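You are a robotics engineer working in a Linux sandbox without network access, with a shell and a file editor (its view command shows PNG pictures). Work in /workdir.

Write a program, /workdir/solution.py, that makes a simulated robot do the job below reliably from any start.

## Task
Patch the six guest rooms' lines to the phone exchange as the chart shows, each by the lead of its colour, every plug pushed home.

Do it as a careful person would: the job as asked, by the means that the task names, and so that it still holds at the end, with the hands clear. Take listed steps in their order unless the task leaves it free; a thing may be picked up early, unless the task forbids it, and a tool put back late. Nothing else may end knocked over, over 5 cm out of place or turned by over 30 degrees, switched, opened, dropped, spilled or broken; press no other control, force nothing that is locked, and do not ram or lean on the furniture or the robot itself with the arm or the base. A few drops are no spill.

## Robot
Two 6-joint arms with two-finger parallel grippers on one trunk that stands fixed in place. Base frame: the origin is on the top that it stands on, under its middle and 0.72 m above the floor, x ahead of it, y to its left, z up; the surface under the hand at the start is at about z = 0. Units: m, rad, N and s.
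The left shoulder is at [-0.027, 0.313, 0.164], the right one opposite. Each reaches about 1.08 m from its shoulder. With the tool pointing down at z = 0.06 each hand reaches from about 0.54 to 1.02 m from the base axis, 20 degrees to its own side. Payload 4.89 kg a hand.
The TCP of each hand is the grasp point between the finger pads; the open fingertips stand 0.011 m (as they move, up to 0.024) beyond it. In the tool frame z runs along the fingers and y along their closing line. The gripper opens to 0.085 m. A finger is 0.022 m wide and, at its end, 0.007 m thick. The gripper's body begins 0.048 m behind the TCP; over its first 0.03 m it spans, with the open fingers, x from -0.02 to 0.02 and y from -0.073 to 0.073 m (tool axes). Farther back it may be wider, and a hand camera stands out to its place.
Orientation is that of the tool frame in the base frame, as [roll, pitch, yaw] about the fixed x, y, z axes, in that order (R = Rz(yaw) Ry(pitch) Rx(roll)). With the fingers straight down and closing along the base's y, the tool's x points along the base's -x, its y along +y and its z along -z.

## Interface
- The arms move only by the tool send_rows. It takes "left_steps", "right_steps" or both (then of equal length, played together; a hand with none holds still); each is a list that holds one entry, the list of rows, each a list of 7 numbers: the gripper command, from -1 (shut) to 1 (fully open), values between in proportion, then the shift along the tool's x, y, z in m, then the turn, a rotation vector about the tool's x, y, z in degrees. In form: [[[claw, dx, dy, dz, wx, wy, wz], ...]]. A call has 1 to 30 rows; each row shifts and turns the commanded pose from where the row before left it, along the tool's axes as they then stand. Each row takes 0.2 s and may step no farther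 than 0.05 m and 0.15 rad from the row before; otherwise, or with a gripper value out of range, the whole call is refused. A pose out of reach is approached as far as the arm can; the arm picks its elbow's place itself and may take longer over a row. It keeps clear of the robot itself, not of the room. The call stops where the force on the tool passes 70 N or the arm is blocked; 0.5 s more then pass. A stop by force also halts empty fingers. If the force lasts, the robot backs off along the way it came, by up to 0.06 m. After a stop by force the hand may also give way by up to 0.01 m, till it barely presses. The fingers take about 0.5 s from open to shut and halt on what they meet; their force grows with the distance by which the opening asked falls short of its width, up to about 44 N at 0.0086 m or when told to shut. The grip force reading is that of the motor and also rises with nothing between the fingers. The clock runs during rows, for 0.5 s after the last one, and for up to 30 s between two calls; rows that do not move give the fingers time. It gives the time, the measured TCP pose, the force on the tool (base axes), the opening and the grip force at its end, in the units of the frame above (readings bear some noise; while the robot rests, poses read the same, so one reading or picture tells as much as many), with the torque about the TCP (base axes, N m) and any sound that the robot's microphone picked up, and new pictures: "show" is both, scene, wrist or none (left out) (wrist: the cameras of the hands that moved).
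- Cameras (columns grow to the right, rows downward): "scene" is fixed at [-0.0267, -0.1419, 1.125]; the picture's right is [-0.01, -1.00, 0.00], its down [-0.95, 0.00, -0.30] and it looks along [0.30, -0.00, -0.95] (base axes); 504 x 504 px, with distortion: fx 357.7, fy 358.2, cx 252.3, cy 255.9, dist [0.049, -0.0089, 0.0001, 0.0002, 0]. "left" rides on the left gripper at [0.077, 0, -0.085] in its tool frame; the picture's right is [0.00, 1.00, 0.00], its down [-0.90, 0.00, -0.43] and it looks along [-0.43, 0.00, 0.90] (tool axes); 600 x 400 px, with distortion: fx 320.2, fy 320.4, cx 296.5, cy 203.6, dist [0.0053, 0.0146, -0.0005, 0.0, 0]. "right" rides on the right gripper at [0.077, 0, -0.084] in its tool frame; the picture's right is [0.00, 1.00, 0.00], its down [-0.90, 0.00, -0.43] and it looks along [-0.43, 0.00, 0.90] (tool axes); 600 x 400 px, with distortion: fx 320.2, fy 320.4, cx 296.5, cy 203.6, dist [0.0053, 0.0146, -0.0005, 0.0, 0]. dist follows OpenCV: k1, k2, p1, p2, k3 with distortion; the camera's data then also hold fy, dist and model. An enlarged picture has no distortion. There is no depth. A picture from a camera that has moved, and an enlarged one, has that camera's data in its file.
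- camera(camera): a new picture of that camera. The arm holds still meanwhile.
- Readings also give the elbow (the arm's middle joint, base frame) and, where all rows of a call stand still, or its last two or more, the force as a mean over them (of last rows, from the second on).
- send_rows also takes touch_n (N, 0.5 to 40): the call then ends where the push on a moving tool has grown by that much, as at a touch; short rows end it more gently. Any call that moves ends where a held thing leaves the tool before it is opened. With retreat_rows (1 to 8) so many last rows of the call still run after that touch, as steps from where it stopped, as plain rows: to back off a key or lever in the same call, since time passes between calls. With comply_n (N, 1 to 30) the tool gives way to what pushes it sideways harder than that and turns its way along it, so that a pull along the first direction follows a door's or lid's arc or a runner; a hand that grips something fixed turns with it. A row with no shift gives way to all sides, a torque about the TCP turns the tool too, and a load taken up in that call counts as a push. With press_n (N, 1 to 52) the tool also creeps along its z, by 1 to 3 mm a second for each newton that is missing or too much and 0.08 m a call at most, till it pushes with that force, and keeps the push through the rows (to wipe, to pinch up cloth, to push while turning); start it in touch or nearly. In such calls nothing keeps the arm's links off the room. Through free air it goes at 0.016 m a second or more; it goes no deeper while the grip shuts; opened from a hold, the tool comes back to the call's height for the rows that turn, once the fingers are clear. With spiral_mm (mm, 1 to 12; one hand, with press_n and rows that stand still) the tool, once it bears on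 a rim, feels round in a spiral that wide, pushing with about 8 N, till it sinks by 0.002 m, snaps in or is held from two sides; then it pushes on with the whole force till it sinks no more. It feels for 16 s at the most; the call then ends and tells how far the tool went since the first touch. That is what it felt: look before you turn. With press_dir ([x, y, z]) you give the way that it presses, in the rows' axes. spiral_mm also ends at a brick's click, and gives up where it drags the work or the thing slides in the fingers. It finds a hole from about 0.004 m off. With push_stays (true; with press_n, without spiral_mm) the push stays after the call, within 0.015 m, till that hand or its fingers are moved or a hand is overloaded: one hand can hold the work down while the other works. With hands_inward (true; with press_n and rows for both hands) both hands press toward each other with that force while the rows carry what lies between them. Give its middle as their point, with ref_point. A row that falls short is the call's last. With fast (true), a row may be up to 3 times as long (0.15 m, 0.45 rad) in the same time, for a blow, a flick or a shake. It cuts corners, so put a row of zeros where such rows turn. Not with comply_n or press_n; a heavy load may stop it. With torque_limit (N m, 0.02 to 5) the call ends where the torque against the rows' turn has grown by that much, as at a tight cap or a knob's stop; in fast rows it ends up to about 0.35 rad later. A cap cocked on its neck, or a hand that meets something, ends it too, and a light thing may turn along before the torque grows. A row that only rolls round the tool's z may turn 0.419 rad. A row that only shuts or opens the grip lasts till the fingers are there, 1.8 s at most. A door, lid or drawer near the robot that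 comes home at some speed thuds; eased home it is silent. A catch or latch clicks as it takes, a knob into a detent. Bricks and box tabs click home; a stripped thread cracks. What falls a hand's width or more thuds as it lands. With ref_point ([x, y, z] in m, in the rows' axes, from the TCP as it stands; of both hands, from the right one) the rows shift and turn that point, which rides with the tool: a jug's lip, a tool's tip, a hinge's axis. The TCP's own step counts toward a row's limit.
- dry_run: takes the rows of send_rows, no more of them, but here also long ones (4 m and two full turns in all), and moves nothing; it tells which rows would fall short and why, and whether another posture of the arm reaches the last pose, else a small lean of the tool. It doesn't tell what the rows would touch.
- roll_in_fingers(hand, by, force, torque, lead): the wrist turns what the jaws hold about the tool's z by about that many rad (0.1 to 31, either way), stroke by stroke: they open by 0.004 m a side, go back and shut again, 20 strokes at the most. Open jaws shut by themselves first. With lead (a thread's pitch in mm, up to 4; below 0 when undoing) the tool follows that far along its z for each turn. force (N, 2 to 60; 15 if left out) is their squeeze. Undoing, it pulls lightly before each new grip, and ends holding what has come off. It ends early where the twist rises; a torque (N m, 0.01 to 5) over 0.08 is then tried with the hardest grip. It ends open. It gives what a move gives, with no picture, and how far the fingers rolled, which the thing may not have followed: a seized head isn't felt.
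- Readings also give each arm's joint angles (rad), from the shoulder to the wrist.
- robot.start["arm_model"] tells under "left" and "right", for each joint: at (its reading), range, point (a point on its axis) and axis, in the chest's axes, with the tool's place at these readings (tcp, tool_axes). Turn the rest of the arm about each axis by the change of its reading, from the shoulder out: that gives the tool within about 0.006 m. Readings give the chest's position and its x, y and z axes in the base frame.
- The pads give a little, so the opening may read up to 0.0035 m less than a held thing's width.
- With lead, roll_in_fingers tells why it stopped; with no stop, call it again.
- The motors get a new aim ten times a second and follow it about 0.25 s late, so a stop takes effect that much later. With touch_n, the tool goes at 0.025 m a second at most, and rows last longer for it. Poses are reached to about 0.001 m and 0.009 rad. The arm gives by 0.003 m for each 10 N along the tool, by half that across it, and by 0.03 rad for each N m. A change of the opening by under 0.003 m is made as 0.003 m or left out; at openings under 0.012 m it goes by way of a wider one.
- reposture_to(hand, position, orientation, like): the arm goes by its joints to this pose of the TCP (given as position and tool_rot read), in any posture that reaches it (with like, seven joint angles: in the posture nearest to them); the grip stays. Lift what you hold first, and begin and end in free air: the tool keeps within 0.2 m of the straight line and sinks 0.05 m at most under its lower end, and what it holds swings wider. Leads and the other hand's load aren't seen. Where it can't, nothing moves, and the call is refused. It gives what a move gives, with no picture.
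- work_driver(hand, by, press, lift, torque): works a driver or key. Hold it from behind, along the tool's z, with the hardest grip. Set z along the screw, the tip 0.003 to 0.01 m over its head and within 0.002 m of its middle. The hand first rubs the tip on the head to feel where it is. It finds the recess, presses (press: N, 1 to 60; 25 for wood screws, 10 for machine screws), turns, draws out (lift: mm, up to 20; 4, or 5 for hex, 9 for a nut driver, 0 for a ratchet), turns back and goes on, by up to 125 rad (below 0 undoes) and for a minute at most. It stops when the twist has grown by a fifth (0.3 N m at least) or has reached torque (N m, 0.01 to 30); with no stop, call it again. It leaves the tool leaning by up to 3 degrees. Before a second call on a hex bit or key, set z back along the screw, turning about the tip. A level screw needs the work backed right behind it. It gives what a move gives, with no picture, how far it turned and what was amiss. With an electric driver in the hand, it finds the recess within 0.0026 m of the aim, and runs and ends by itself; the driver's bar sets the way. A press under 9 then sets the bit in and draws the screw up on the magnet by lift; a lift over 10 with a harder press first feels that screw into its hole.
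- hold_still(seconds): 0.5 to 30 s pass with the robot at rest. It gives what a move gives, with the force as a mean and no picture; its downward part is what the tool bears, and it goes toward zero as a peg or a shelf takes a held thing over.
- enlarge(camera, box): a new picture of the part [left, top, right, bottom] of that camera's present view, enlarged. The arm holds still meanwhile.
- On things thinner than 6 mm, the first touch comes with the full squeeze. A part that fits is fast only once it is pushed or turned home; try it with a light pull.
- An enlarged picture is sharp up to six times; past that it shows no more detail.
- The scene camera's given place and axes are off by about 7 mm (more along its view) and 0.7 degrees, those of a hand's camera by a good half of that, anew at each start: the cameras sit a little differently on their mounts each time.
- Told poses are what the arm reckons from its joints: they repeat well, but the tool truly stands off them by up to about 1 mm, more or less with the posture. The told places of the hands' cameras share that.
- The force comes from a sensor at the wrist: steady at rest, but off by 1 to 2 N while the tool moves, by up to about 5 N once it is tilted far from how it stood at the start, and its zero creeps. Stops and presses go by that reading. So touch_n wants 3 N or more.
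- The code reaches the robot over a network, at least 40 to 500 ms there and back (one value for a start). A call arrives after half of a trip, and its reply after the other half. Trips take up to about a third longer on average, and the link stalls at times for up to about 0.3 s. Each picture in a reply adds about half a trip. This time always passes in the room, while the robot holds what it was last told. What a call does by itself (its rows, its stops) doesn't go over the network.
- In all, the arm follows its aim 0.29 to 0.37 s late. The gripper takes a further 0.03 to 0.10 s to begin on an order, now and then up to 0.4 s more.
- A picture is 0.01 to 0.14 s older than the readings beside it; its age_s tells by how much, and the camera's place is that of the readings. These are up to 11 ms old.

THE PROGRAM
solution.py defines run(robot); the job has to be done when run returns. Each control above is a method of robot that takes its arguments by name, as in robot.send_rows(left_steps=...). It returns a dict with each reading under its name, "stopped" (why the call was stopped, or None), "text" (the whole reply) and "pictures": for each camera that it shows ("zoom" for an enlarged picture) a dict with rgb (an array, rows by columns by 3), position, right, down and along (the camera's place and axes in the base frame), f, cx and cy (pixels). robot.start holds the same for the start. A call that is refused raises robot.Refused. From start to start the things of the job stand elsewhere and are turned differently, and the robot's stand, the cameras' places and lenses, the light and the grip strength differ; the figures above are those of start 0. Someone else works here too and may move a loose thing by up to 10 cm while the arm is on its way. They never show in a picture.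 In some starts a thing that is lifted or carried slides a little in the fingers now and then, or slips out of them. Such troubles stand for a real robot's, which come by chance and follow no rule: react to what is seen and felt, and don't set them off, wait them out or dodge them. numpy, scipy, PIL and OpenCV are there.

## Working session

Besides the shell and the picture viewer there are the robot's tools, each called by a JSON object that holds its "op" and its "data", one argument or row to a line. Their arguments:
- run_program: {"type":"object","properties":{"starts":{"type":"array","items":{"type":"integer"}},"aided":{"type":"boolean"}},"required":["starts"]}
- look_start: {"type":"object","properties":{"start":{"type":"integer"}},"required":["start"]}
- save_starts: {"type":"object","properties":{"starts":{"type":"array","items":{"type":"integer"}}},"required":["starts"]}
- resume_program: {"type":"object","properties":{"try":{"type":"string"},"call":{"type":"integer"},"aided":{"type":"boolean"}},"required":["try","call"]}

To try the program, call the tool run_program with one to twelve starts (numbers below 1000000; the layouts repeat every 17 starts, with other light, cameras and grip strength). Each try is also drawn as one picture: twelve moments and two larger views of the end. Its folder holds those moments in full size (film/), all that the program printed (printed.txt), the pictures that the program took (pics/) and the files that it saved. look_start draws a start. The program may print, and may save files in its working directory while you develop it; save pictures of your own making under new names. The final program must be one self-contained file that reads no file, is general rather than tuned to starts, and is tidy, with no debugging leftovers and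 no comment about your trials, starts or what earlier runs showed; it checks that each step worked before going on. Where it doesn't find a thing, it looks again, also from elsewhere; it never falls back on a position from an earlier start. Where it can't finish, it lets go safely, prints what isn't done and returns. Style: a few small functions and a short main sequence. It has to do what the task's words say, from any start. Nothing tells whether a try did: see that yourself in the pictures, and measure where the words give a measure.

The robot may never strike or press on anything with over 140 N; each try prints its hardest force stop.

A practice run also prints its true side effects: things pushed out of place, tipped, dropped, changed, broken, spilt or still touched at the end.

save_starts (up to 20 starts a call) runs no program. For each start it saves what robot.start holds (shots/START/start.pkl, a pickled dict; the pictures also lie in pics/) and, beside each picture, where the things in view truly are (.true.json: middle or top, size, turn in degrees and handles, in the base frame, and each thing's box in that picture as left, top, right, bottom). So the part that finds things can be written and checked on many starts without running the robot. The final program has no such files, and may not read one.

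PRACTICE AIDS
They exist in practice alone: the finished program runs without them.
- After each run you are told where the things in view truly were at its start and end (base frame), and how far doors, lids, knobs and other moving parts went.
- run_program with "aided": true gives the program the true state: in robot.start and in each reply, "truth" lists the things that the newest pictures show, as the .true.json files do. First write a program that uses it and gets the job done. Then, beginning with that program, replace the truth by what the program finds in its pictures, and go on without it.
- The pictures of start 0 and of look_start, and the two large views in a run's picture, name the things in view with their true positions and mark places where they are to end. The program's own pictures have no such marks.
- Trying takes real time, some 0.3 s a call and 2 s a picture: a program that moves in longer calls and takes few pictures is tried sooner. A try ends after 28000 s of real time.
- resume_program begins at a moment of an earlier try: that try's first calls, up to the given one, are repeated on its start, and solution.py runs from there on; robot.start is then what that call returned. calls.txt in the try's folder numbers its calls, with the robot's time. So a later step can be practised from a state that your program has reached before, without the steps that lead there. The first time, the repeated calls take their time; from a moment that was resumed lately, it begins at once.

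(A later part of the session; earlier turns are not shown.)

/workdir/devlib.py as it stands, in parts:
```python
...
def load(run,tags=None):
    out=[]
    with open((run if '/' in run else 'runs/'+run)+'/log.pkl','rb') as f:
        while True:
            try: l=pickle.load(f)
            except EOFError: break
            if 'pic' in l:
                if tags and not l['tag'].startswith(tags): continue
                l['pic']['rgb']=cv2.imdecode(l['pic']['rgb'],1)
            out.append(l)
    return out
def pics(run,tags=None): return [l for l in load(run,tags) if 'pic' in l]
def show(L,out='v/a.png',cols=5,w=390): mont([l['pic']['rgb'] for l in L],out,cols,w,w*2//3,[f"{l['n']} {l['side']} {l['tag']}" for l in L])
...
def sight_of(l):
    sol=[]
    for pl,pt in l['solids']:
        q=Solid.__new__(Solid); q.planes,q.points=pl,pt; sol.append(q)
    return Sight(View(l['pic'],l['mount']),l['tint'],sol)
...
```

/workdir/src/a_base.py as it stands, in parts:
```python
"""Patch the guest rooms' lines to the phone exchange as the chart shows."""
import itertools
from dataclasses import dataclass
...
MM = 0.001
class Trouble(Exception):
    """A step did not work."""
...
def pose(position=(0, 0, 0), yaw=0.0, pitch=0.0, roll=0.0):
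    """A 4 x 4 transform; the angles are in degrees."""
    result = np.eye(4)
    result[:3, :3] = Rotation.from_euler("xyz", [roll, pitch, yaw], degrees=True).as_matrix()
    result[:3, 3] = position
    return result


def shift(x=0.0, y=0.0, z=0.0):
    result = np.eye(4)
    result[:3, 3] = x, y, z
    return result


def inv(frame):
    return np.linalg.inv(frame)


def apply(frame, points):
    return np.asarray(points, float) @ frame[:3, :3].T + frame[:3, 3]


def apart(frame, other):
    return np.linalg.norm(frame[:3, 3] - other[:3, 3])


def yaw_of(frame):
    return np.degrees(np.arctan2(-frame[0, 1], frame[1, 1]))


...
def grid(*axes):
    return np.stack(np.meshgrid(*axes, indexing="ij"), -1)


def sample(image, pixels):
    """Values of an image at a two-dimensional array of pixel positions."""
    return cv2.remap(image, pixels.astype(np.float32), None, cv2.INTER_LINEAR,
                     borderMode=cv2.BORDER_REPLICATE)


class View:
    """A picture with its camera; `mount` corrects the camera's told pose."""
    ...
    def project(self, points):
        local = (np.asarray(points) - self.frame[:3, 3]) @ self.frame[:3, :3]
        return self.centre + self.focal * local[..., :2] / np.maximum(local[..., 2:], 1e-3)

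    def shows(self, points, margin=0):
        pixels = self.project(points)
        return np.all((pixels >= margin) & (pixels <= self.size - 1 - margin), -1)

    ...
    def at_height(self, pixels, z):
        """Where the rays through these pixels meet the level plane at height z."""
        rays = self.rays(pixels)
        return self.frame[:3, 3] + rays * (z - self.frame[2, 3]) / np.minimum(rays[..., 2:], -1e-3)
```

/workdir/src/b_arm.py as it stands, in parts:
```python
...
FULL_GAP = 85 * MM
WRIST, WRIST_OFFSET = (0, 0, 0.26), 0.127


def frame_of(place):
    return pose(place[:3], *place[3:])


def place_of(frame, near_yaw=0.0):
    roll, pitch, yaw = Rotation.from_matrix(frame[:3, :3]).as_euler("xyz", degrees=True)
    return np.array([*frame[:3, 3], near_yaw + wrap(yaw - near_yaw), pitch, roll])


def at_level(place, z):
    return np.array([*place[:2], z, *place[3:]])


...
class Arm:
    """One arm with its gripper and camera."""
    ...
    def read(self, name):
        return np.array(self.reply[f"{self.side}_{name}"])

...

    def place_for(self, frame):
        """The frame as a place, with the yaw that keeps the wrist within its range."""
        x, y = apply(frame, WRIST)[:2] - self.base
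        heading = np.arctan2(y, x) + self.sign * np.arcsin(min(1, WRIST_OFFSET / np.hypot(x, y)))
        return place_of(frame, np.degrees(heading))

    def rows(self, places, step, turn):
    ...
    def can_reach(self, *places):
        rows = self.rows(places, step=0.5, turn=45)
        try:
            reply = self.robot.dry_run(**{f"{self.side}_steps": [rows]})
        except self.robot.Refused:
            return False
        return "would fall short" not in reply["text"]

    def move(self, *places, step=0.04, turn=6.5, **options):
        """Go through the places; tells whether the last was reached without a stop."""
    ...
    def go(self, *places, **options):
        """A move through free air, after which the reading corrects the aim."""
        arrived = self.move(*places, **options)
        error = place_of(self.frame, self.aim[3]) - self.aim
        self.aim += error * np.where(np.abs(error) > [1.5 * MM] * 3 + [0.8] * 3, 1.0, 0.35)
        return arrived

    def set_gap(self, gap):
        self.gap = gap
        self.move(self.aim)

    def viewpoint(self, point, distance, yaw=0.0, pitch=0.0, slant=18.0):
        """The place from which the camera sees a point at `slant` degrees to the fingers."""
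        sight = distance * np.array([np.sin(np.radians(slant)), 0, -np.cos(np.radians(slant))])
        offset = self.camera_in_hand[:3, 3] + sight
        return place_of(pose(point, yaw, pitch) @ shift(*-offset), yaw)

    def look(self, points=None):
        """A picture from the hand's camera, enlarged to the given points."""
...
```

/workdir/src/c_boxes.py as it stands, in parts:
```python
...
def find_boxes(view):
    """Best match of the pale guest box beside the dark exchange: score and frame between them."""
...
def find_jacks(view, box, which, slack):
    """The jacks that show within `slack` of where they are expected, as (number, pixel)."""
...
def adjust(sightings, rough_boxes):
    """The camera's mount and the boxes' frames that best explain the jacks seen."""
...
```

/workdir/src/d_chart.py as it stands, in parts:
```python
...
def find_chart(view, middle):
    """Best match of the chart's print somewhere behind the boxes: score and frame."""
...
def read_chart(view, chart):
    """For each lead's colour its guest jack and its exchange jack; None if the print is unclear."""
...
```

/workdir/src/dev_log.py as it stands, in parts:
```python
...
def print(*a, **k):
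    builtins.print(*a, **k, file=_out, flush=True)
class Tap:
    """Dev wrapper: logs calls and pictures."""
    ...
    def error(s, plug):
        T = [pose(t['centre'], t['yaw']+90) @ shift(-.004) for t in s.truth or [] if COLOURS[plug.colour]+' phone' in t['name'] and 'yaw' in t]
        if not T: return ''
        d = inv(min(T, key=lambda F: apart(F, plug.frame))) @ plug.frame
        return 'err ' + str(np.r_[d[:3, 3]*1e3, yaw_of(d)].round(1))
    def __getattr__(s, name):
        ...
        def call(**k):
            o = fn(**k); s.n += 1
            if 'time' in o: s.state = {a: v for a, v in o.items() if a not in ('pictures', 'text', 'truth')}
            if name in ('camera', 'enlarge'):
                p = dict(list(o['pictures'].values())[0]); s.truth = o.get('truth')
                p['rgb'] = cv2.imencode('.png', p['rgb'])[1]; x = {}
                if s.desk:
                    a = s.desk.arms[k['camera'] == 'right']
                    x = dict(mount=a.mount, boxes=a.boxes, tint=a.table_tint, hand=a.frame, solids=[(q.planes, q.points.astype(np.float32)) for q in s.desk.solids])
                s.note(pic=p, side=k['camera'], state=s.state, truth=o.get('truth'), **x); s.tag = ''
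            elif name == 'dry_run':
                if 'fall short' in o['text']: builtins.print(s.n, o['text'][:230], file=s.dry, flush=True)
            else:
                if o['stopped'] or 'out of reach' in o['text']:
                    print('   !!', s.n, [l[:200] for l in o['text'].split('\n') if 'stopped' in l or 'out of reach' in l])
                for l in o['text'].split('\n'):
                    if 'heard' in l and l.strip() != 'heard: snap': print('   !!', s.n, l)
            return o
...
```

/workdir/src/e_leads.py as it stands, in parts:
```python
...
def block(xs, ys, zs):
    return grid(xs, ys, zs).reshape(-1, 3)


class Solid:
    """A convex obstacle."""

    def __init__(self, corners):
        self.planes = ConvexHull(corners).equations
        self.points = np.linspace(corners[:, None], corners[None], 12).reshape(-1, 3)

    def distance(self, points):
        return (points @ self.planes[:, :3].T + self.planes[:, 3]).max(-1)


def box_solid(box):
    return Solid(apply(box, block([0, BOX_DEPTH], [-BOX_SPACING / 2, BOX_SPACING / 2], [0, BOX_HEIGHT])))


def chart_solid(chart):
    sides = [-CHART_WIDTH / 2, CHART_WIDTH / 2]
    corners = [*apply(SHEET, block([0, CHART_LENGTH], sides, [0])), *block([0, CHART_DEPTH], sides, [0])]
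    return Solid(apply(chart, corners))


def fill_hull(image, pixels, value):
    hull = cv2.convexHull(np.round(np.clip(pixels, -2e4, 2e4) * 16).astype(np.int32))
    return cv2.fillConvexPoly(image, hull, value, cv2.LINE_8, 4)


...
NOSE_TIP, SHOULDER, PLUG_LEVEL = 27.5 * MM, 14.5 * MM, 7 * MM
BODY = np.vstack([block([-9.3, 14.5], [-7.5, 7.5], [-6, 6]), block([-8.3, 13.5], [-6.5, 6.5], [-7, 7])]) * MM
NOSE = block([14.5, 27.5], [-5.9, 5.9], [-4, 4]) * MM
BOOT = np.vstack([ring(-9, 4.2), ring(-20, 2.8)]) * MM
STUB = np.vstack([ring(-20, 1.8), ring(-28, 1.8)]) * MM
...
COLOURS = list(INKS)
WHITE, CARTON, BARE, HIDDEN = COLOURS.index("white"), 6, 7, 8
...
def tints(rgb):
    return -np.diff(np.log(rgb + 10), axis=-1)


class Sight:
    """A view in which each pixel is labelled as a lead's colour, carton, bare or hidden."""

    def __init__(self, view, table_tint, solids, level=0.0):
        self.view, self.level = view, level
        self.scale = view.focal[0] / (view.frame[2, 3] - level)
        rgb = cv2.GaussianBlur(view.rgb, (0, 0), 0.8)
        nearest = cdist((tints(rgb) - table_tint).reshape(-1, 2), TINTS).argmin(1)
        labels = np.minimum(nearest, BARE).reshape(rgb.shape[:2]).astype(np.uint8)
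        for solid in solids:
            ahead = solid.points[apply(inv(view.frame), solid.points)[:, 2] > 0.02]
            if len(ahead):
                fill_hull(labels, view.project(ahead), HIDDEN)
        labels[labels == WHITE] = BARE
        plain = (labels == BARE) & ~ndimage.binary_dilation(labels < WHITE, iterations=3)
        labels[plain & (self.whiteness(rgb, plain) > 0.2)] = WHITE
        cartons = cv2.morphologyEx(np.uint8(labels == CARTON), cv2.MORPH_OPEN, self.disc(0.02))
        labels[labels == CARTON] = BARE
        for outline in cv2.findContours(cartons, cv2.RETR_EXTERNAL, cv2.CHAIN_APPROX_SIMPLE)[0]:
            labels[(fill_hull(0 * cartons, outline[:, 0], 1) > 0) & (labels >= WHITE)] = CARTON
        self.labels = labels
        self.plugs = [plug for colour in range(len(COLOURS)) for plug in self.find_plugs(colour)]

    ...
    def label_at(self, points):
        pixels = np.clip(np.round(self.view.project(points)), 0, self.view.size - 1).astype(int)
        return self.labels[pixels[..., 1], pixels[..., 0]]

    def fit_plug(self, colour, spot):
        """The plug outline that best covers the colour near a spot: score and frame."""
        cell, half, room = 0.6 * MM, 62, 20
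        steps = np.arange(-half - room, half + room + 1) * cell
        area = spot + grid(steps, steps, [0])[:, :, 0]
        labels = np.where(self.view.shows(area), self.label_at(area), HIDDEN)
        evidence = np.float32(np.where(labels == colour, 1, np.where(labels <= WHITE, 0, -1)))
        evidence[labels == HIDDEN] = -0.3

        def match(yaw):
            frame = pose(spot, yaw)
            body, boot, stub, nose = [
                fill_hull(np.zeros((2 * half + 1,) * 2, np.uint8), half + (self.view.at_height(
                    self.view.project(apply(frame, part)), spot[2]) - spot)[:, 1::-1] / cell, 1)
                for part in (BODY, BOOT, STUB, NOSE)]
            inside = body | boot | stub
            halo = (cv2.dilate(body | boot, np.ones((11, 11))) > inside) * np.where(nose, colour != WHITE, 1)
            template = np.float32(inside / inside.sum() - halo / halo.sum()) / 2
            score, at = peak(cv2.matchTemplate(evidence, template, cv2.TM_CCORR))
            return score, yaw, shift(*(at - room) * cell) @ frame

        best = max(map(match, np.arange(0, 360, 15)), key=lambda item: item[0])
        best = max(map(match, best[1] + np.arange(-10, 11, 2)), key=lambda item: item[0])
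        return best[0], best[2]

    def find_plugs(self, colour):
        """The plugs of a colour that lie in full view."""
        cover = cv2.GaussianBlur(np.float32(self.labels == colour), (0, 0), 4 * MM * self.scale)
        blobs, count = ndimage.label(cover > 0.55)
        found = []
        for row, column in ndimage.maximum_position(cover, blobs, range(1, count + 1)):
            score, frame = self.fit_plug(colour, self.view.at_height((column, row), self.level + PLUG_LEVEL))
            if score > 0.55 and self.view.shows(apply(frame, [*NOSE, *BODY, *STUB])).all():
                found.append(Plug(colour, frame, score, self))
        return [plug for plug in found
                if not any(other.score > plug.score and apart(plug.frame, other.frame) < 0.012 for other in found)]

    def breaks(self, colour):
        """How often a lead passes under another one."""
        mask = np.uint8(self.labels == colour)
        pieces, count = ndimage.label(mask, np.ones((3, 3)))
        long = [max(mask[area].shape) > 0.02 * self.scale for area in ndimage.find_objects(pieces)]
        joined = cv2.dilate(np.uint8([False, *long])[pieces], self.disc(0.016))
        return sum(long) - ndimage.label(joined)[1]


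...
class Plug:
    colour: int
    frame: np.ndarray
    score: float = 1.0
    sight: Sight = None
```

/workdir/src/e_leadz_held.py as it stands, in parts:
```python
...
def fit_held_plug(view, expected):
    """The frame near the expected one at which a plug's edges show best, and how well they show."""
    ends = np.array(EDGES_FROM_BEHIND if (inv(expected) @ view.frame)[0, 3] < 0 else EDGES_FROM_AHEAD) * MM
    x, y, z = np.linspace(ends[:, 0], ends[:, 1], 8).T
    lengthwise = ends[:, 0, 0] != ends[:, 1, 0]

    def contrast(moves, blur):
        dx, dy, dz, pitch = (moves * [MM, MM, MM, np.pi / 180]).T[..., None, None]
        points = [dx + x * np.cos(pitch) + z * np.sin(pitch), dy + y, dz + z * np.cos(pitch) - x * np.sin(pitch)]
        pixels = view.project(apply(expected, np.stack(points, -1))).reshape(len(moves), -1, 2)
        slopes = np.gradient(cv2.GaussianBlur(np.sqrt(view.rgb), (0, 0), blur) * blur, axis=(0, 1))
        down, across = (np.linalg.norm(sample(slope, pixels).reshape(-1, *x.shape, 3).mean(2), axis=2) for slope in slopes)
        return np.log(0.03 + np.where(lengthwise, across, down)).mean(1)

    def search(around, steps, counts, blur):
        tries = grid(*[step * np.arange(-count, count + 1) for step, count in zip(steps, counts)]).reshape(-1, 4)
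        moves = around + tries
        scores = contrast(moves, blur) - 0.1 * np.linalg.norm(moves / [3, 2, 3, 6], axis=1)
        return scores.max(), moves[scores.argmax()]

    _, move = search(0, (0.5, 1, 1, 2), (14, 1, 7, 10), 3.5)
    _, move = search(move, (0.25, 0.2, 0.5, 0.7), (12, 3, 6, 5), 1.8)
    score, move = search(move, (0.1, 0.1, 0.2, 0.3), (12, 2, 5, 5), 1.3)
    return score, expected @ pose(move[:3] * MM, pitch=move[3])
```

```bash
cd /workdir && cp -r src src_v1 && python3 - <<'E'
import re
def sub(f,a,b,n=1):
    s=open(f).read(); assert a in s,(f,a); open(f,'w').write(s.replace(a,b,n))
# ---- arm
f='src/b_arm.py'
sub(f,'''WRIST, WRIST_OFFSET = (0, 0, 0.26), 0.127
''','''WRIST, WRIST_LINK, WRIST_OFFSET = (0, 0, 0.263), 0.1, 0.127
SHOULDER_LEVEL, SHOULDER_OFFSET, UPPER_ARM, FOREARM, LINK_RADIUS = 0.164, 0.138, 0.425, 0.392, 0.06
''')
sub(f,'''    def place_for(self, frame):
        """The frame as a place, with the yaw that keeps the wrist within its range."""
        x, y = apply(frame, WRIST)[:2] - self.base
        heading = np.arctan2(y, x) + self.sign * np.arcsin(min(1, WRIST_OFFSET / np.hypot(x, y)))
        return place_of(frame, np.degrees(heading))
''','''    def radius(self, frame):
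        """How far the wrist stands from the arm's base with the hand at this frame."""
        return np.linalg.norm(apply(frame, WRIST)[:2] - self.base)

    def heading(self, frame):
        x, y = apply(frame, WRIST)[:2] - self.base
        return np.degrees(np.arctan2(y, x) + self.sign * np.arcsin(min(1, WRIST_OFFSET / np.hypot(x, y))))

    def place_for(self, frame):
        """The frame as a place, with the yaw that keeps the wrist within its range."""
        return place_of(frame, self.heading(frame))

    def joints(self, frame):
        """The arm's corners from shoulder to wrist with the hand at this frame; None if out of reach."""
        plane = pose((*self.base, SHOULDER_LEVEL), self.heading(frame))
        link = np.cross(plane[:3, 1], frame[:3, 2])
        out, side, up = apply(inv(plane), apply(frame, WRIST) - WRIST_LINK * link / np.linalg.norm(link))
        span = np.hypot(out, up)
        if not 0.11 < span < UPPER_ARM + FOREARM - 0.01:
            return None
        lift = np.arctan2(up, out) + np.arccos((UPPER_ARM ** 2 + span ** 2 - FOREARM ** 2) / (2 * UPPER_ARM * span))
        x, y, z = UPPER_ARM * np.cos(lift), -self.sign * SHOULDER_OFFSET, UPPER_ARM * np.sin(lift)
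        return apply(plane, [(0, 0, 0), (0, y, 0), (x, y, z), (x, 0, z), (out, 0, up), (out, side, up)])
''')
# ---- leads
f='src/e_leads.py'
sub(f,'''        labels = np.minimum(nearest, BARE).reshape(rgb.shape[:2]).astype(np.uint8)
        for solid in solids:
            ahead = solid.points[apply(inv(view.frame), solid.points)[:, 2] > 0.02]
            if len(ahead):
                fill_hull(labels, view.project(ahead), HIDDEN)
        labels[labels == WHITE] = BARE
''','''        labels = np.minimum(nearest, BARE).reshape(rgb.shape[:2]).astype(np.uint8)
        for solid in solids:
            ahead = solid.points[apply(inv(view.frame), solid.points)[:, 2] > 0.02]
            if len(ahead):
                covered = fill_hull(0 * labels, view.project(ahead), 1) > 0
                labels[covered & (solid.coloured | (labels >= WHITE))] = HIDDEN
        labels[labels == WHITE] = BARE
''')
sub(f,'''    """A convex obstacle."""

    def __init__(self, corners):
        self.planes = ConvexHull(corners).equations
''','''    """A convex obstacle; a coloured one could be mistaken for a lead."""

    def __init__(self, corners, coloured=True):
        self.planes, self.coloured = ConvexHull(corners).equations, coloured
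''')
sub(f,'''[-BOX_SPACING / 2, BOX_SPACING / 2], [0, BOX_HEIGHT])))''','''[-BOX_WIDTH / 2 - MM, BOX_WIDTH / 2 + MM], [0, BOX_HEIGHT])), False)''')
sub(f,'''def fill_hull(''','''def link_solid(start, end, radius):
    ball = block(*[[-1, -0.4, 0.4, 1]] * 3)
    ball = radius * ball / np.linalg.norm(ball, axis=1, keepdims=True)
    return Solid(np.vstack([start + ball, end + ball]))


def fill_hull(''')
sub(f,'''        self.planes, self.coloured = ConvexHull(corners).equations, coloured
        self.points = np.linspace(corners[:, None], corners[None], 12).reshape(-1, 3)
''','''        hull = ConvexHull(corners)
        self.planes, self.coloured = hull.equations, coloured
        self.points = np.linspace(corners[hull.simplices], corners[np.roll(hull.simplices, 1, 1)], 12).reshape(-1, 3)
''')
sub(f,'''            return score, yaw, shift(*(at - room) * cell) @ frame
''','''            frame = shift(*(at - room) * cell) @ frame
            return score - 0.3 * self.missing_cord(colour, frame), yaw, frame
''')
sub(f,'''    def fit_plug(self, colour, spot):
''','''    def missing_cord(self, colour, frame):
        """The share of the stretch behind a plug in which no cord shows."""
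        behind = apply(frame, grid(np.arange(-42, -25, 4), np.arange(-16, 17), [-2])[:, :, 0] * MM)
        return 1 - np.mean(np.any(np.isin(self.label_at(behind), (colour, HIDDEN)), axis=1))

    def fit_plug(self, colour, spot, yaws=range(0, 360, 15)):
''')
sub(f,'''best = max(map(match, np.arange(0, 360, 15)),''','''best = max(map(match, yaws),''')
sub(f,'''        return self.labels[pixels[..., 1], pixels[..., 0]]
''','''        return np.where(self.view.shows(points), self.labels[pixels[..., 1], pixels[..., 0]], HIDDEN)
''')
sub(f,'''labels = np.where(self.view.shows(area), self.label_at(area), HIDDEN)''','''labels = self.label_at(area)''')
sub(f,'''        return best[0], best[2]
''','''        return Plug(colour, best[2], best[0], self)
''')
sub(f,'''            score, frame = self.fit_plug(colour, self.view.at_height((column, row), self.level + PLUG_LEVEL))
            if score > 0.55 and self.view.shows(apply(frame, [*NOSE, *BODY, *STUB])).all():
                found.append(Plug(colour, frame, score, self))
''','''            plug = self.fit_plug(colour, self.view.at_height((column, row), PLUG_LEVEL))
            if plug.score > 0.35 and self.view.shows(apply(plug.frame, [*NOSE, *BODY, *STUB])).all():
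                found.append(plug)
''')
sub(f,'''"""The plugs of a colour that lie in full view."""''','''"""Whatever in full view looks at all like a plug of this colour."""''')
sub(f,'''solids, level=0.0):
        self.view, self.level = view, level
        self.scale = view.focal[0] / (view.frame[2, 3] - level)
''','''solids):
        self.view, self.scale = view, view.focal[0] / view.frame[2, 3]
''')
sub(f,'''    def breaks(self, colour):''','''    def find_cord(self, colour):
        """Frames on the table wherever a lead's cord runs straight, with x along it."""
        points = self.view.at_height(np.argwhere(self.labels == colour)[::2, ::-1], 2 * MM)[:, :2]
        for point in points[np.unique(np.round(points / 0.012), axis=0, return_index=True)[1]]:
            near = points[np.linalg.norm(points - point, axis=1) < 0.014]
            spreads, axes = np.linalg.eigh(np.cov(near.T, bias=True))
            if (0.7 * MM) ** 2 < spreads[0] < (1.9 * MM) ** 2 and spreads[1] > (7 * MM) ** 2:
                yield pose((*near.mean(0), 0), np.degrees(np.arctan2(axes[1, 1], axes[0, 1])))

    def breaks(self, colour):''')
sub(f,'''    score: float = 1.0
    sight: Sight = None
''','''    score: float
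    sight: Sight

    @property
    def is_clear(self):
        return self.score > 0.55
''')
f='src/e_leadz_held.py'
s=open(f).read().replace('26.5','26.6').replace('14.3','14.5').replace('-8.6','-8.1').replace('5.9,','5.87,')
s=s.replace('''"""The frame near the expected one at which a plug's edges show best, and how well they show."""''','''"""How well a plug's edges show near the expected frame, and its shift along x and z and pitch from there."""''')
s=s.replace('return score, expected @ pose(move[:3] * MM, pitch=move[3])','return score, move[0] * MM, move[2] * MM, move[3]')
open(f,'w').write(s)
E
cat > src/f_desk.py <<'E'


# ---------------------------------------------------------------- moving about the desk

CARRY_LEVEL, TRAVEL_LEVEL, LANES, BASE_RADIUS = 0.085, 0.11, (-0.09, -0.06, -0.035), 0.215
DESK_BEHIND, DESK_HALF_WIDTH = 0.44, 0.74
LOOKING_GAP = 60 * MM

# The ways to hold a plug so that it can go into a jack, as the hand's frame in the plug's.
JACK_GRIPS = [pose((-back * MM, 0, 0), pitch=lean) @ pose(yaw=yaw)
              for yaw in (0, 180) for back, lean in ((0.5, 0), (3.5, 7), (7.5, 15))]


@dataclass(frozen=True)
class Jack:
    box: int
    number: int

    def frame(self, arm, depth=NOSE_TIP - SHOULDER):
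        """The frame of a plug whose nose is so deep in this jack."""
        return arm.boxes[self.box] @ shift(*JACKS[self.number]) @ shift(depth - NOSE_TIP)

    def approach(self, arm, grip, depth=-3.5 * MM):
        """The places by which a hand comes down in front of this jack."""
        front = arm.place_for(self.frame(arm, depth) @ grip)
        return at_level(front, CARRY_LEVEL), front

    def __str__(self):
        return f"room 11{self.number + 1}" if self.box == GUESTS else f"exchange {'ABCDEF'[self.number]}"


ALL_JACKS = [Jack(box, number) for box in (GUESTS, EXCHANGE) for number in range(len(JACKS))]


@functools.lru_cache
def hand_outline(gap):
    """Points on the fingers, gripper, wrist and camera, in the hand's frame."""
    inner = gap / 2 / MM
    heights, depths, widths = np.transpose([
        (-2.5, 11, inner + 7), (1.5, 11, inner + 12.5), (5.5, 11, inner + 14.5), (35, 11, inner + 16),
        (44, 19, inner + 31), (55, 20, inner + 33), (88, 25, 68), (105, 38, 68), (120, 40, 45), (190, 42, 42),
        (210, 55, 55), (330, 60, 60)])
    points = [block([-105, -80, -55], [-25, 0, 25], [85, 110, 135])]
    for z in [-2.5, 1.5, *np.arange(5.5, 110, 5), *np.arange(120, 331, 30)]:
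        ys = np.linspace(inner if z < 70 else 0, np.interp(z, heights, widths), 3)
        points.append(block(np.linspace(-1, 1, 4) * np.interp(z, heights, depths), [*ys, *-ys], [z]))
    return np.vstack(points) * MM


def clearance(points, solids):
    return min((solid.distance(points).min() for solid in solids), default=1.0)


def round_base(arm, corners):
    """Places along the corners, pushed out where the wrist would come too near its own base."""
    places = [corners[0]]
    for start, end in zip(corners, corners[1:]):
        places += list(np.linspace(start, end, int(np.linalg.norm((end - start)[:2]) / 0.07) + 2)[1:])
    for place in places[1:-1]:
        away = apply(frame_of(place), WRIST)[:2] - arm.base
        place[:2] += away * max(0, BASE_RADIUS / np.linalg.norm(away) - 1)
    return places


class Desk:
    """The two arms, of which one works at a time, and what is known of the things on the desk."""

    def __init__(self, robot):
        self.arms = [Arm(robot, side) for side in ("left", "right")]
        self.working = set(self.arms)
        self.middle, self.solids = shift(0.3), []
        self.hands = {jack: [] for jack in ALL_JACKS}
        self.wanted, self.seated = {}, set()
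        self.overview, self.last_seen, self.tried = None, {}, []

    def local(self, points):
        """Points as seen from the middle between the two boxes."""
        return apply(inv(self.middle), points)

    def nearest_first(self, point):
        return sorted(self.arms, key=lambda arm: -arm.sign * self.local(point)[1])

    def seats(self, colour):
        """Where the plugs of a colour sit in their jacks."""
        return [jack.frame(self.arms[0])[:3, 3] for jack in self.seated if self.wanted[jack] == colour]

    def room(self, arm, frame, gap):
        """How far hand and arm stay from the boxes, the chart and the walls; -1 if out of reach."""
        joints = arm.joints(frame)
        if joints is None:
            return -1.0

        def leeway(points):
            x, y, _ = self.local(points).T
            return min(clearance(points, self.solids), DESK_BEHIND - x.max(), DESK_HALF_WIDTH - np.abs(y).max())

        links = np.linspace(joints[2:-1], joints[3:], 6).reshape(-1, 3)
        return min(leeway(apply(frame, hand_outline(gap))), min(leeway(links), *links[:, 2]) - LINK_RADIUS)

    def in_lane(self, place, lane, level):
        """The place drawn back to a lane in front of the boxes."""
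        x, y, _ = self.local(place[:3])
        return np.array([*apply(self.middle, (min(x, lane), y, 0))[:2], level, *place[3:]])

    def route(self, arm, goal, then=()):
        """Places that lead the hand clear of everything to the goal, or None. Leads go by a lane."""
        carrying = arm.gap == 0
        level = CARRY_LEVEL if carrying else TRAVEL_LEVEL
        first, last = (at_level(place, max(place[2], level)) for place in (arm.aim, goal))
        low = min(first[2], last[2])
        lanes = [[self.in_lane(place, lane, low) for place in (first, last)] for lane in LANES]
        level_way = [at_level(first, low), at_level(last, low)]
        for way in [*lanes, level_way] if carrying else [[], level_way, lanes[1]]:
            places = [*round_base(arm, [first, *way, last]), goal]
            room = [self.room(arm, frame_of(place), arm.gap) for place in places]
            if min(room) >= min(0.012, room[0], max(room[-1], 0)) - 2 * MM and arm.can_reach(*places, *then):
                return places
        return None

    def travel(self, arm, goal, then=()):
        places = self.route(arm, goal, then)
        return places is not None and arm.go(*places)

    def park(self, arm):
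        rest = np.array([0.27, arm.sign * 0.15, 0.6, 0, 0, 0])
        if self.travel(arm, rest) or self.travel(arm, rest + [0.08, arm.sign * 0.15, -0.1, 0, 0, 0]):
            self.working.discard(arm)

    def use(self, arm):
        """Make room for an arm by parking the other one."""
        for other in self.working - {arm}:
            self.park(other)
        self.working.add(arm)

    def survey(self, point, size=0.15, distance=0.38, slant=15):
        """A look from above at the desk within `size` of a point, or None if no camera gets there."""
        postures = (0, 0), (0, 20), (0, 40), (-90, 0), (90, 0)
        for arm, (yaw, pitch) in itertools.product(self.nearest_first(point), postures):
            place = arm.viewpoint((*point[:2], 0), distance, yaw, pitch, slant)
            if self.room(arm, frame_of(place), LOOKING_GAP) < 0.02:
                continue
            self.use(arm)
            arm.gap = LOOKING_GAP
            if self.travel(arm, place):
                arm.robot.tag = 'survey'  # DEV
                view = arm.look(apply(pose((*point[:2], 0), yaw), [(-size, 0, 0), (size, 0, 0)]))
                if arm.table_tint is None:
                    around = grid(*[np.linspace(-0.08, 0.08, 40)] * 2, [0])[:, :, 0] + point
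                    arm.table_tint = np.median(tints(sample(view.rgb, view.project(around))), (0, 1))
                return self.see(arm, view)
        return None

    def see(self, arm, view):
        """The view with its leads and loose plugs made out."""
        solids = [*self.solids, link_solid((0, 0, 0), (0, 0, 0.5), 0.03)]
        for each in self.arms:
            joints = each.joints(each.frame)
            corners = [(*each.base, 0.03), *([] if joints is None else joints[:3])]
            solids += [link_solid(start, end, LINK_RADIUS + 0.015) for start, end in zip(corners, corners[1:])]
        sight = Sight(view, arm.table_tint, solids)
        arm.robot.note(solids=[(q.planes, q.points[::3].astype(np.float16), q.coloured) for q in solids], tint=arm.table_tint)  # DEV
        sight.plugs = [plug for plug in sight.plugs if all(
            np.linalg.norm(view.project(seat) - view.project(plug.frame[:3, 3])) > 0.012 * sight.scale
            for seat in self.seats(plug.colour))]
        self.last_seen.update({plug.colour: plug.frame[:3, 3] for plug in sight.plugs if plug.is_clear})
        return sight

    def tries_near(self, frame, distance):
        """How often a hand has been to about this place for the present jack; in the same posture counts more."""
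        return sum(1 + 0.5 * np.allclose(frame, earlier, atol=0.08)
                   for earlier in self.tried if apart(frame, earlier) < distance)


# ---------------------------------------------------------------- getting to know the desk

def raise_arms(desk):
    for arm in sorted(desk.arms, key=lambda arm: arm.sign * arm.aim[1]):
        arm.go(at_level(arm.aim, max(arm.aim[2], 0.33)), (0.36, arm.sign * 0.36, 0.5, 0, 0, 0))


def locate_boxes(desk, arm):
    """Find the boxes from above, looking again until they are in the middle of the picture."""
    for y in (0, 0.15, -0.12):
        middle = shift(0.3, y)
        for _ in range(3):
            arm.go(arm.viewpoint(apply(middle, (0.04, 0, BOX_HEIGHT)), 0.40, slant=15))
            guess, (score, middle) = middle, find_boxes(arm.look())
            print('boxes', round(score, 2), middle[:2, 3], yaw_of(middle))  # DEV
            if score > 0.45 and apart(guess, middle) < 0.03:
                desk.middle = middle
                boxes = [middle @ shift(y=side * BOX_SPACING / 2) for side in (1, -1)]
                desk.solids = [box_solid(box) for box in boxes]
                return boxes
    raise Trouble("the jack boxes were not found")


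def calibrate(desk, arm, boxes):
    """Look at the jacks from several sides to learn the camera's mount and the boxes' frames."""
    sightings, arm.boxes = [], boxes
    for which in (GUESTS, EXCHANGE)[::arm.sign]:
        for yaw, pitch, distance in ((0, -20, 0.24), (-35, -15, 0.2), (0, 0, 0.2), (35, -15, 0.2)):
            row = apply(arm.boxes[which], block([0], [-0.125, 0.125], [0.01, 0.06]))
            if any(desk.travel(arm, arm.viewpoint(row.mean(0), distance, yaw, lean, 28)) for lean in (pitch, 0)):
                view = arm.look(row)
                sightings.append((view, which, find_jacks(view, arm.boxes[which], which, 0.02)))
                arm.mount, arm.boxes, _ = adjust(sightings, boxes)
    sightings = [(view, which, find_jacks(view, arm.boxes[which], which, 3 * MM)) for view, which, _ in sightings]
    arm.mount, arm.boxes, misfit = adjust(sightings, boxes)
    print('calibrated', arm.side, [len(s[2]) for s in sightings], round(misfit, 2), (arm.boxes[0] + arm.boxes[1])[:3, 3] / 2)  # DEV
    if sum(len(jacks) for _, _, jacks in sightings) < 12 or misfit > 1.5:
        raise Trouble(f"the {arm.side} camera did not make out the jacks")
    desk.solids[:2] = map(box_solid, arm.boxes)


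def learn_reach(desk, arm):
    """Note for each jack the grips in which this arm can bring a plug to it."""
    for jack, grip in itertools.product(ALL_JACKS, JACK_GRIPS):
        above, front = jack.approach(arm, grip, -6 * MM)
        if desk.route(arm, above, [front]) is not None:
            desk.hands[jack].append((arm, grip))
    print('reach', arm.side, [''.join(str(i) for i, g in enumerate(JACK_GRIPS) if any(a is arm and h is g for a, h in desk.hands[j])) for j in ALL_JACKS])  # DEV


def study_chart(desk, arm):
    """Read which colour each jack is to get, looking again until the chart is clear."""
    for y in (0, 0.1, -0.1):
        chart = desk.middle @ shift(0.18, y)
        for _ in range(3):
            centre = apply(chart @ SHEET, (0.15, 0, 0))
            any(desk.travel(arm, arm.viewpoint(centre, 0.40, 0, pitch, 19)) for pitch in (-30, -20, -10))
            view = arm.look()
            score, chart = find_chart(view, desk.middle)
            rows = read_chart(view, chart)
            print('chart', round(score, 2), chart[:2, 3], yaw_of(chart), rows)  # DEV
            if rows and score > 0.62:
                desk.solids.append(chart_solid(chart))
                desk.wanted = {Jack(box, number): COLOURS.index(colour)
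                               for colour, numbers in rows.items() for box, number in enumerate(numbers)}
                return
    raise Trouble("the chart could not be read")


def get_to_know(desk):
    left, right = desk.arms
    raise_arms(desk)
    calibrate(desk, left, locate_boxes(desk, left))
    study_chart(desk, left)
    desk.use(right)
    calibrate(desk, right, left.boxes)
    learn_reach(desk, right)
    desk.use(left)
    learn_reach(desk, left)


def order_leads(desk):
    """Look over both sides of the desk; the leads' colours, side by side and uppermost first."""
    breaks = np.zeros(len(COLOURS))
    for x, y in ((0.14, 0.37), (-0.08, 0.37), (0.14, -0.37), (-0.08, -0.37)):
        sight = desk.survey(apply(desk.middle, (x, y, 0)))
        breaks += [sight.breaks(colour) if sight else 0 for colour in range(len(COLOURS))]

    def rank(colour):
        y = desk.local(desk.last_seen[colour])[1] if colour in desk.last_seen else 1
        return y > 0, breaks[colour], abs(y)

    print('breaks', dict(zip(COLOURS, breaks.tolist())))  # DEV
    return sorted(range(len(COLOURS)), key=rank)
E
cat > src/g_work.py <<'E'


# ---------------------------------------------------------------- choosing how to take a lead

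HOVER = shift(z=0.08)
ANY_GRIPS = [pose(pitch=lean) @ pose(yaw=yaw) for yaw in (0, 180) for lean in (0, 12, -12, 25, -25, 38, -38)]
SEARCH_SPOTS = [(x, y, 0) for x in (-0.28, -0.08, 0.12, 0.3) for y in (-0.6, -0.37, -0.12, 0.12, 0.37, 0.6)]


@dataclass
class Grasp:
    """A hand's frame around a plug or its cord; `grip` is that frame as seen from the plug."""
    cost: float
    arm: Arm
    plug: Plug
    frame: np.ndarray
    grip: np.ndarray
    gap: float
    fits_jack: bool = False
    by_cord: bool = False


def awkwardness(desk, arm, plug, frame, gap):
    """What speaks against putting the open hand there; infinite if it does not fit."""
    points = apply(frame, hand_outline(gap))
    low = points[points[:, 2] < 0.066] * [1, 1, 0]
    in_carton = np.all([plug.sight.label_at(low + [0, 0, z]) == CARTON for z in (0.012, 0.05)], axis=0)
    to_plugs = clearance(points[points[:, 2] < 0.02], [other.solid for other in plug.sight.plugs if other.is_clear])
    if arm.radius(frame) < 0.225 or in_carton.any() or to_plugs < 0 or desk.room(arm, frame, gap) < 2.5 * MM:
        return np.inf
    between = plug.sight.label_at(apply(frame, block(np.arange(-13, 14, 2), np.arange(-19, 20, 2), [0]) * MM))
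    clutter = np.mean((between <= WHITE) & (between != plug.colour))
    return (np.degrees(np.arccos(min(1, frame[2, 2]))) / 30 + max(0, 5 - to_plugs / MM) / 12 + 3 * clutter
            + 0.3 * (arm not in desk.working) + desk.tries_near(frame, 0.012))


def plug_grasps(desk, plug, jack):
    """The ways to take a plug by its body; those in which it can go straight to the jack cost least."""
    hands = [(*hand, True) for hand in desk.hands[jack]] + list(itertools.product(desk.arms, ANY_GRIPS, [False]))
    for (arm, grip, fits_jack), gap, roll in itertools.product(hands, (26 * MM, 20 * MM), (0, 10, -10, 20, -20)):
        tilted = plug.frame @ pose(roll=roll)
        raised = shift(z=max(0, 1 * MM - apply(tilted @ grip, hand_outline(gap))[:, 2].min())) @ grip
        if raised[2, 3] < 5 * MM and (roll == 0 or gap < 24 * MM):
            frame = tilted @ raised
            turn = abs(arm.place_for(frame)[3] - arm.place_for(jack.frame(arm) @ grip)[3])
            cost = (awkwardness(desk, arm, plug, frame, gap) + 2 * (not fits_jack) + abs(roll) / 10
                    + 0.8 * (grip[1, 1] < 0) + 2 * (turn > 200) + 4 * max(0, 0.8 - plug.score))
            yield Grasp(cost, arm, plug, frame, raised, gap, fits_jack)


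def cord_grasps(desk, plug):
    """The ways to take a lead by its cord, the nearer to the plug the better."""
    bits = list(plug.sight.find_cord(plug.colour)) + [plug.frame @ shift(-26 * MM, 0, -PLUG_LEVEL)] * plug.is_clear
    for bit in sorted(bits, key=lambda bit: apart(bit, plug.frame))[:24]:
        if (inv(bit) @ plug.frame)[0, 3] < 0:
            bit = bit @ pose(yaw=180)
        if any(np.linalg.norm(seat - bit[:3, 3]) < 0.07 for seat in desk.seats(plug.colour)):
            continue
        for arm, grip in itertools.product(desk.arms, ANY_GRIPS):
            gap, length = 18 * MM, apart(bit, plug.frame)
            frame = bit @ shift(z=0.8 * MM - apply(grip, hand_outline(gap))[:, 2].min()) @ grip
            cost = 3.5 + awkwardness(desk, arm, plug, frame, gap) + 0.8 * (grip[1, 1] < 0) + 15 * length
            yield Grasp(cost, arm, plug, frame, shift(-min(length, 0.06)) @ grip, gap, by_cord=True)


def grasps(desk, plugs, jack):
    """All the ways to take these plugs; of a lead's two, the one nearer to the boxes goes first."""
    for plug in plugs:
        for grasp in itertools.chain(plug_grasps(desk, plug, jack) if plug.is_clear else [], cord_grasps(desk, plug)):
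            grasp.cost += INNER * 12 * abs(desk.local(plug.frame[:3, 3])[1])
            if np.isfinite(grasp.cost):
                yield grasp


def choose(desk, options):
    """The cheapest grasp that its arm reaches, with the route to the place above it."""
    refused = []
    for grasp in sorted(options, key=lambda grasp: grasp.cost):
        arm, place = grasp.arm, grasp.arm.place_for(grasp.frame)
        if sum(other.by_cord == grasp.by_cord for other in refused) > 30 or any(
                other.arm is arm and np.allclose(grasp.frame, other.frame, atol=0.01) for other in refused):
            continue
        desk.use(arm)
        arm.gap = grasp.gap
        places = desk.route(arm, place_of(grasp.frame @ HOVER, place[3]), then=[place])
        if places is not None:
            return grasp, places
        refused.append(grasp)
    raise Trouble("no hand fits around the lead")


def loose_plugs(desk, colour):
    """Look for a lead's loose plugs: where it was last seen, then farther and farther from there."""
    last = desk.last_seen.get(colour, desk.middle[:3, 3])
    spots = sorted(apply(desk.middle, SEARCH_SPOTS), key=lambda spot: np.linalg.norm(spot - last))
    guesses = []
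    for looks, sight in enumerate(filter(None, map(desk.survey, [last, *spots]))):
        plugs = [plug for plug in sight.plugs if plug.colour == colour]
        if any(plug.is_clear for plug in plugs):
            return [plug for plug in plugs if plug.is_clear]
        start = [*desk.seats(colour), desk.middle[:3, 3]][0]
        guesses += plugs + [Plug(colour, bit, np.linalg.norm(bit[:3, 3] - start) / 3, sight)
                            for bit in sight.find_cord(colour)]
        if looks >= 4 and len(guesses) > 10:
            return [max(guesses, key=lambda guess: guess.score)]
    raise Trouble("the lead was not found")


def hover_over(desk, plugs, jack):
    """Bring a hand above the handiest plug, looking again until the grasp is settled."""
    grasp, places = choose(desk, grasps(desk, plugs, jack))
    for _ in range(3):
        arm, aimed = grasp.arm, grasp.plug
        if grasp.by_cord or not arm.go(*places):
            break
        arm.robot.tag = 'hover'  # DEV
        sight = desk.see(arm, arm.look(apply(aimed.frame, block([-0.06, 0.045], [-0.085, 0.085], [0]))))
        near = [plug for plug in sight.plugs if plug.colour == aimed.colour and apart(plug.frame, aimed.frame) < 0.015]
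        if not near:
            desk.tried.append(grasp.frame)
            raise Trouble("the plug is no longer there")
        before, (grasp, places) = grasp, choose(desk, grasps(desk, near, jack))
        if grasp.arm is arm and np.allclose(grasp.frame, before.frame, atol=0.25):
            break
    print('  grasp', grasp.arm.side, 'cord' if grasp.by_cord else 'direct' if grasp.fits_jack else 'relay', 'score %.2f' % grasp.plug.score, (desk.local(grasp.frame[:3, 3]) * 1e3).round(), place_of(grasp.frame)[3:].round(), grasp.gap, arm.robot.error(grasp.plug))  # DEV
    if not grasp.arm.go(*places[-1:] if apart(grasp.arm.frame, frame_of(places[-1])) < 0.02 else places):
        raise Trouble("the hand did not get above the lead")
    return grasp


# ---------------------------------------------------------------- taking, carrying and laying down

ON_ITS_SIDE, FLAT, ASKEW = 14.1 * MM, 15.7 * MM, 17.6 * MM
GENTLE = 8
INNER = 1  # DEV


def holds(grasp):
    least, most = (1 * MM, 9 * MM) if grasp.by_cord else (12.5 * MM, ASKEW)
    return least < grasp.arm.read("finger_gap") < most


def lower(arm, place):
    """Go down to a place, slowly at the end; tells whether nothing was in the way."""
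    start = place + (arm.aim - place) * min(1, 0.018 / np.linalg.norm((arm.aim - place)[:3]))
    return arm.go(*np.linspace(start, place, 9), step=5 * MM, touch_n=GENTLE) or apart(arm.frame, frame_of(place)) < 2.5 * MM


def rise(arm):
    """Draw the hand back along its fingers to the height at which it carries."""
    hand = frame_of(arm.aim)
    way = np.clip((CARRY_LEVEL - hand[2, 3]) / hand[2, 2], 0.01, 0.09)
    return arm.go(place_of(hand @ shift(z=way), arm.aim[3]), step=5 * MM, touch_n=GENTLE)


def let_go(arm):
    arm.set_gap(np.clip(arm.read("finger_gap") + 6 * MM, 16 * MM, FULL_GAP))
    any(rise(arm) for _ in range(2))


def take(desk, grasp):
    """Go down, shut the fingers and lift."""
    arm = grasp.arm
    desk.tried.append(grasp.frame)
    if not lower(arm, place_of(grasp.frame, arm.aim[3])):
        rise(arm)
        raise Trouble("something is in the way of the fingers")
    arm.set_gap(0)
    print('  took', arm.read("finger_gap"), arm.read("gripper_force"))  # DEV
    if not (holds(grasp) and rise(arm) and holds(grasp)):
        raise Trouble("the lead did not come up in the fingers")


def carry(desk, grasp, goal, then):
    """Carry the lead to the goal, stopping if it catches; False if there is no way there."""
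    places = desk.route(grasp.arm, goal, then)
    if places is not None and not (grasp.arm.go(*places, step=0.02, touch_n=GENTLE) and holds(grasp)):
        desk.last_seen[grasp.plug.colour] = grasp.arm.frame[:3, 3]
        raise Trouble("the lead caught or slipped on the way")
    return places is not None


def free_spots(desk, plug, jack):
    """Frames at which the plug could lie in the open, each with what speaks against it."""
    seats = desk.seats(plug.colour)
    other_end = [*seats, plug.frame[:3, 3]][0]
    spans = [desk.local(desk.seats(colour))[:, 1] for colour in range(len(COLOURS)) if desk.seats(colour)]
    for x, y in itertools.product(np.arange(-0.16, 0.13, 0.02), np.arange(-0.42, 0.43, 0.03)):
        point = apply(desk.middle, (x, y, PLUG_LEVEL))
        spot = pose(point, np.clip(250 * (point - other_end)[1], -40, 40))
        around = apply(spot, block(np.arange(-40, 36, 5), np.arange(-30, 31, 3), [0]) * MM)
        if clearance(around, desk.solids) < 0.02 or min(np.linalg.norm(point[:2] - arm.base) for arm in desk.arms) < 0.14:
            continue
        labels = desk.overview.label_at(around)
        handy = any(0.265 < arm.radius(spot @ grip) < 0.85 for arm, grip in desk.hands[jack])
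        patched = sum(x < 0 and span.min() - 0.02 < y < span.max() + 0.02 for span in spans)
        stretch = max(0, np.linalg.norm(point - other_end) - 0.19) * (25 if seats else 3)
        yield spot, (4 * (not handy) + 0.6 * patched + stretch + 10 * np.mean((labels < BARE) & (labels != plug.colour))
                     + 0.5 * np.mean(labels == HIDDEN) + desk.tries_near(spot, 0.04) + 2 * apart(spot, plug.frame)
                     + 10 * max(0, 0.1 - np.linalg.norm(point - other_end)) + 15 * max(0, 0.05 - clearance(around, desk.solids)))


def lay_down(desk, grasp, jack):
    """Lay the plug where it can be taken anew; one that is held on its side is tipped over."""
    arm, gap = grasp.arm, 22 * MM
    rolls = [(0, 0), (20, 0.7), (-20, 0.7)]
    if not grasp.by_cord and arm.read("finger_gap") < ON_ITS_SIDE:
        rolls = [(roll, 3 * (roll == desk.last_tip)) for roll in (58, -58)]
    options = [(cost + extra, roll, spot) for spot, cost in free_spots(desk, grasp.plug, jack) for roll, extra in rolls]
    for cost, roll, spot in sorted(options, key=lambda option: option[0]):
        frame = spot @ pose(roll=roll) @ grasp.grip
        frame = shift(z=max(abs(roll) / 16 * MM, 2 * MM - apply(frame, hand_outline(gap))[:, 2].min(), MM)) @ frame
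        place = arm.place_for(frame)
        if (arm.radius(frame) > 0.24 and abs(place[3] - arm.aim[3]) < 200 and desk.room(arm, frame, gap) > 5 * MM
                and carry(desk, grasp, at_level(place, CARRY_LEVEL), [place])):
            print('  lay %.1f' % cost, roll, (desk.local(spot[:3, 3]) * 1e3).round(), round(yaw_of(spot)))  # DEV
            lower(arm, place)
            let_go(arm)
            desk.last_seen[grasp.plug.colour], desk.last_tip = spot[:3, 3], roll
            return
    raise Trouble("no free spot is in reach")


def set_down(desk):
    """Lower whatever a hand still holds until it rests, and let go."""
    for arm in desk.arms:
        if arm.gap == 0:
            if arm.read("finger_gap") > 1 * MM and arm.aim[2] > 0.02:
                lower(arm, at_level(arm.aim, 0.012))
            let_go(arm)


# ---------------------------------------------------------------- plugging in

def aimed_grip(desk, grasp, jack):
    """Look how the plug really sits in the fingers; the grip by which to aim it, or None."""
    arm = grasp.arm
    expected = arm.frame @ inv(grasp.grip)
    arm.robot.tag = 'held'  # DEV
    score, x, z, pitch = fit_held_plug(arm.look(apply(expected, [(-0.034, 0, 0), (0.04, 0, 0)])), expected)
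    arm.robot.note(grip=grasp.grip, colour=grasp.plug.colour)  # DEV
    print(f'  held {score:.2f} x {x / MM:.1f} z {z / MM:.1f} pitch {pitch:.1f} gap', arm.read("finger_gap"), arm.robot.error(Plug(grasp.plug.colour, expected, 0, None)))  # DEV
    nose = shift(NOSE_TIP - 3 * MM)
    for slant in np.clip([0, pitch / 2, pitch], -6, 6) if score > -0.45 else []:
        grip = nose @ pose(pitch=slant) @ inv(nose) @ inv(pose((x, 0, z), pitch=pitch)) @ grasp.grip
        if desk.room(arm, jack.frame(arm) @ grip, FLAT) > 0 and arm.can_reach(*jack.approach(arm, grip)):
            return grip
    return None


def push(arm, jack, grip, depth):
    """Aim the nose so deep into the jack; how deep it got and how hard it is pushed."""
    arm.move(place_of(jack.frame(arm, depth) @ grip, arm.aim[3]), step=2 * MM)
    reached = (inv(jack.frame(arm, 0)) @ arm.frame @ inv(grip))[0, 3]
    print(f'    push {depth / MM:.1f} -> {reached / MM:.1f}', arm.read("ft_force"), arm.heard)  # DEV
    return reached, -arm.read("ft_force") @ jack.frame(arm)[:3, 0]


def push_home(arm, jack, grip):
    """Push harder and harder until the plug snaps in, then ease off."""
    arm.heard = ""
    for depth in (20 * MM, 24 * MM, 28 * MM):
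        reached, _ = push(arm, jack, grip, depth)
        if "snap" in arm.heard or reached < 4 * MM:
            break
    push(arm, jack, grip, reached)
    return "snap" in arm.heard


def insert(arm, jack, grip):
    """Feel for the jack's mouth, and push the plug home where its nose goes in freely."""
    for y, z in np.array([(0, 0), (0, -1.7), (0, 1.7), (1.5, 0), (-1.5, 0), (0, -3.4), (0, 3.4)]) * MM:
        aimed = shift(0, y, z) @ grip
        _, idle = push(arm, jack, aimed, -3 * MM)
        _, force = push(arm, jack, aimed, 6 * MM)
        if force - idle < 12 and push_home(arm, jack, aimed):
            print(f'  in at {y / MM:.1f} {z / MM:.1f}')  # DEV
            return True
        push(arm, jack, aimed, -3 * MM)
    print('  NOT IN')  # DEV
    return False


def plug_in(desk, grasp, jack):
    """Take the held plug to its jack and push it home; tells whether this grasp allowed that."""
    arm = grasp.arm
    above, front = jack.approach(arm, grasp.grip)
    if not (grasp.fits_jack and ON_ITS_SIDE < arm.read("finger_gap") < FLAT and carry(desk, grasp, above, [front])):
        return False
    grip = aimed_grip(desk, grasp, jack)
    if grip is None:
        return False
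    above, front = jack.approach(arm, grip)
    if arm.go(above) and lower(arm, front) and insert(arm, jack, grip):
        let_go(arm)
        return True
    rise(arm)
    return False


def connect(desk, jack):
    """Put a loose plug of the right colour into the jack, laying it down and taking it anew as needed."""
    colour, desk.tried, desk.last_tip = desk.wanted[jack], [], 0
    for _ in range(7):
        try:
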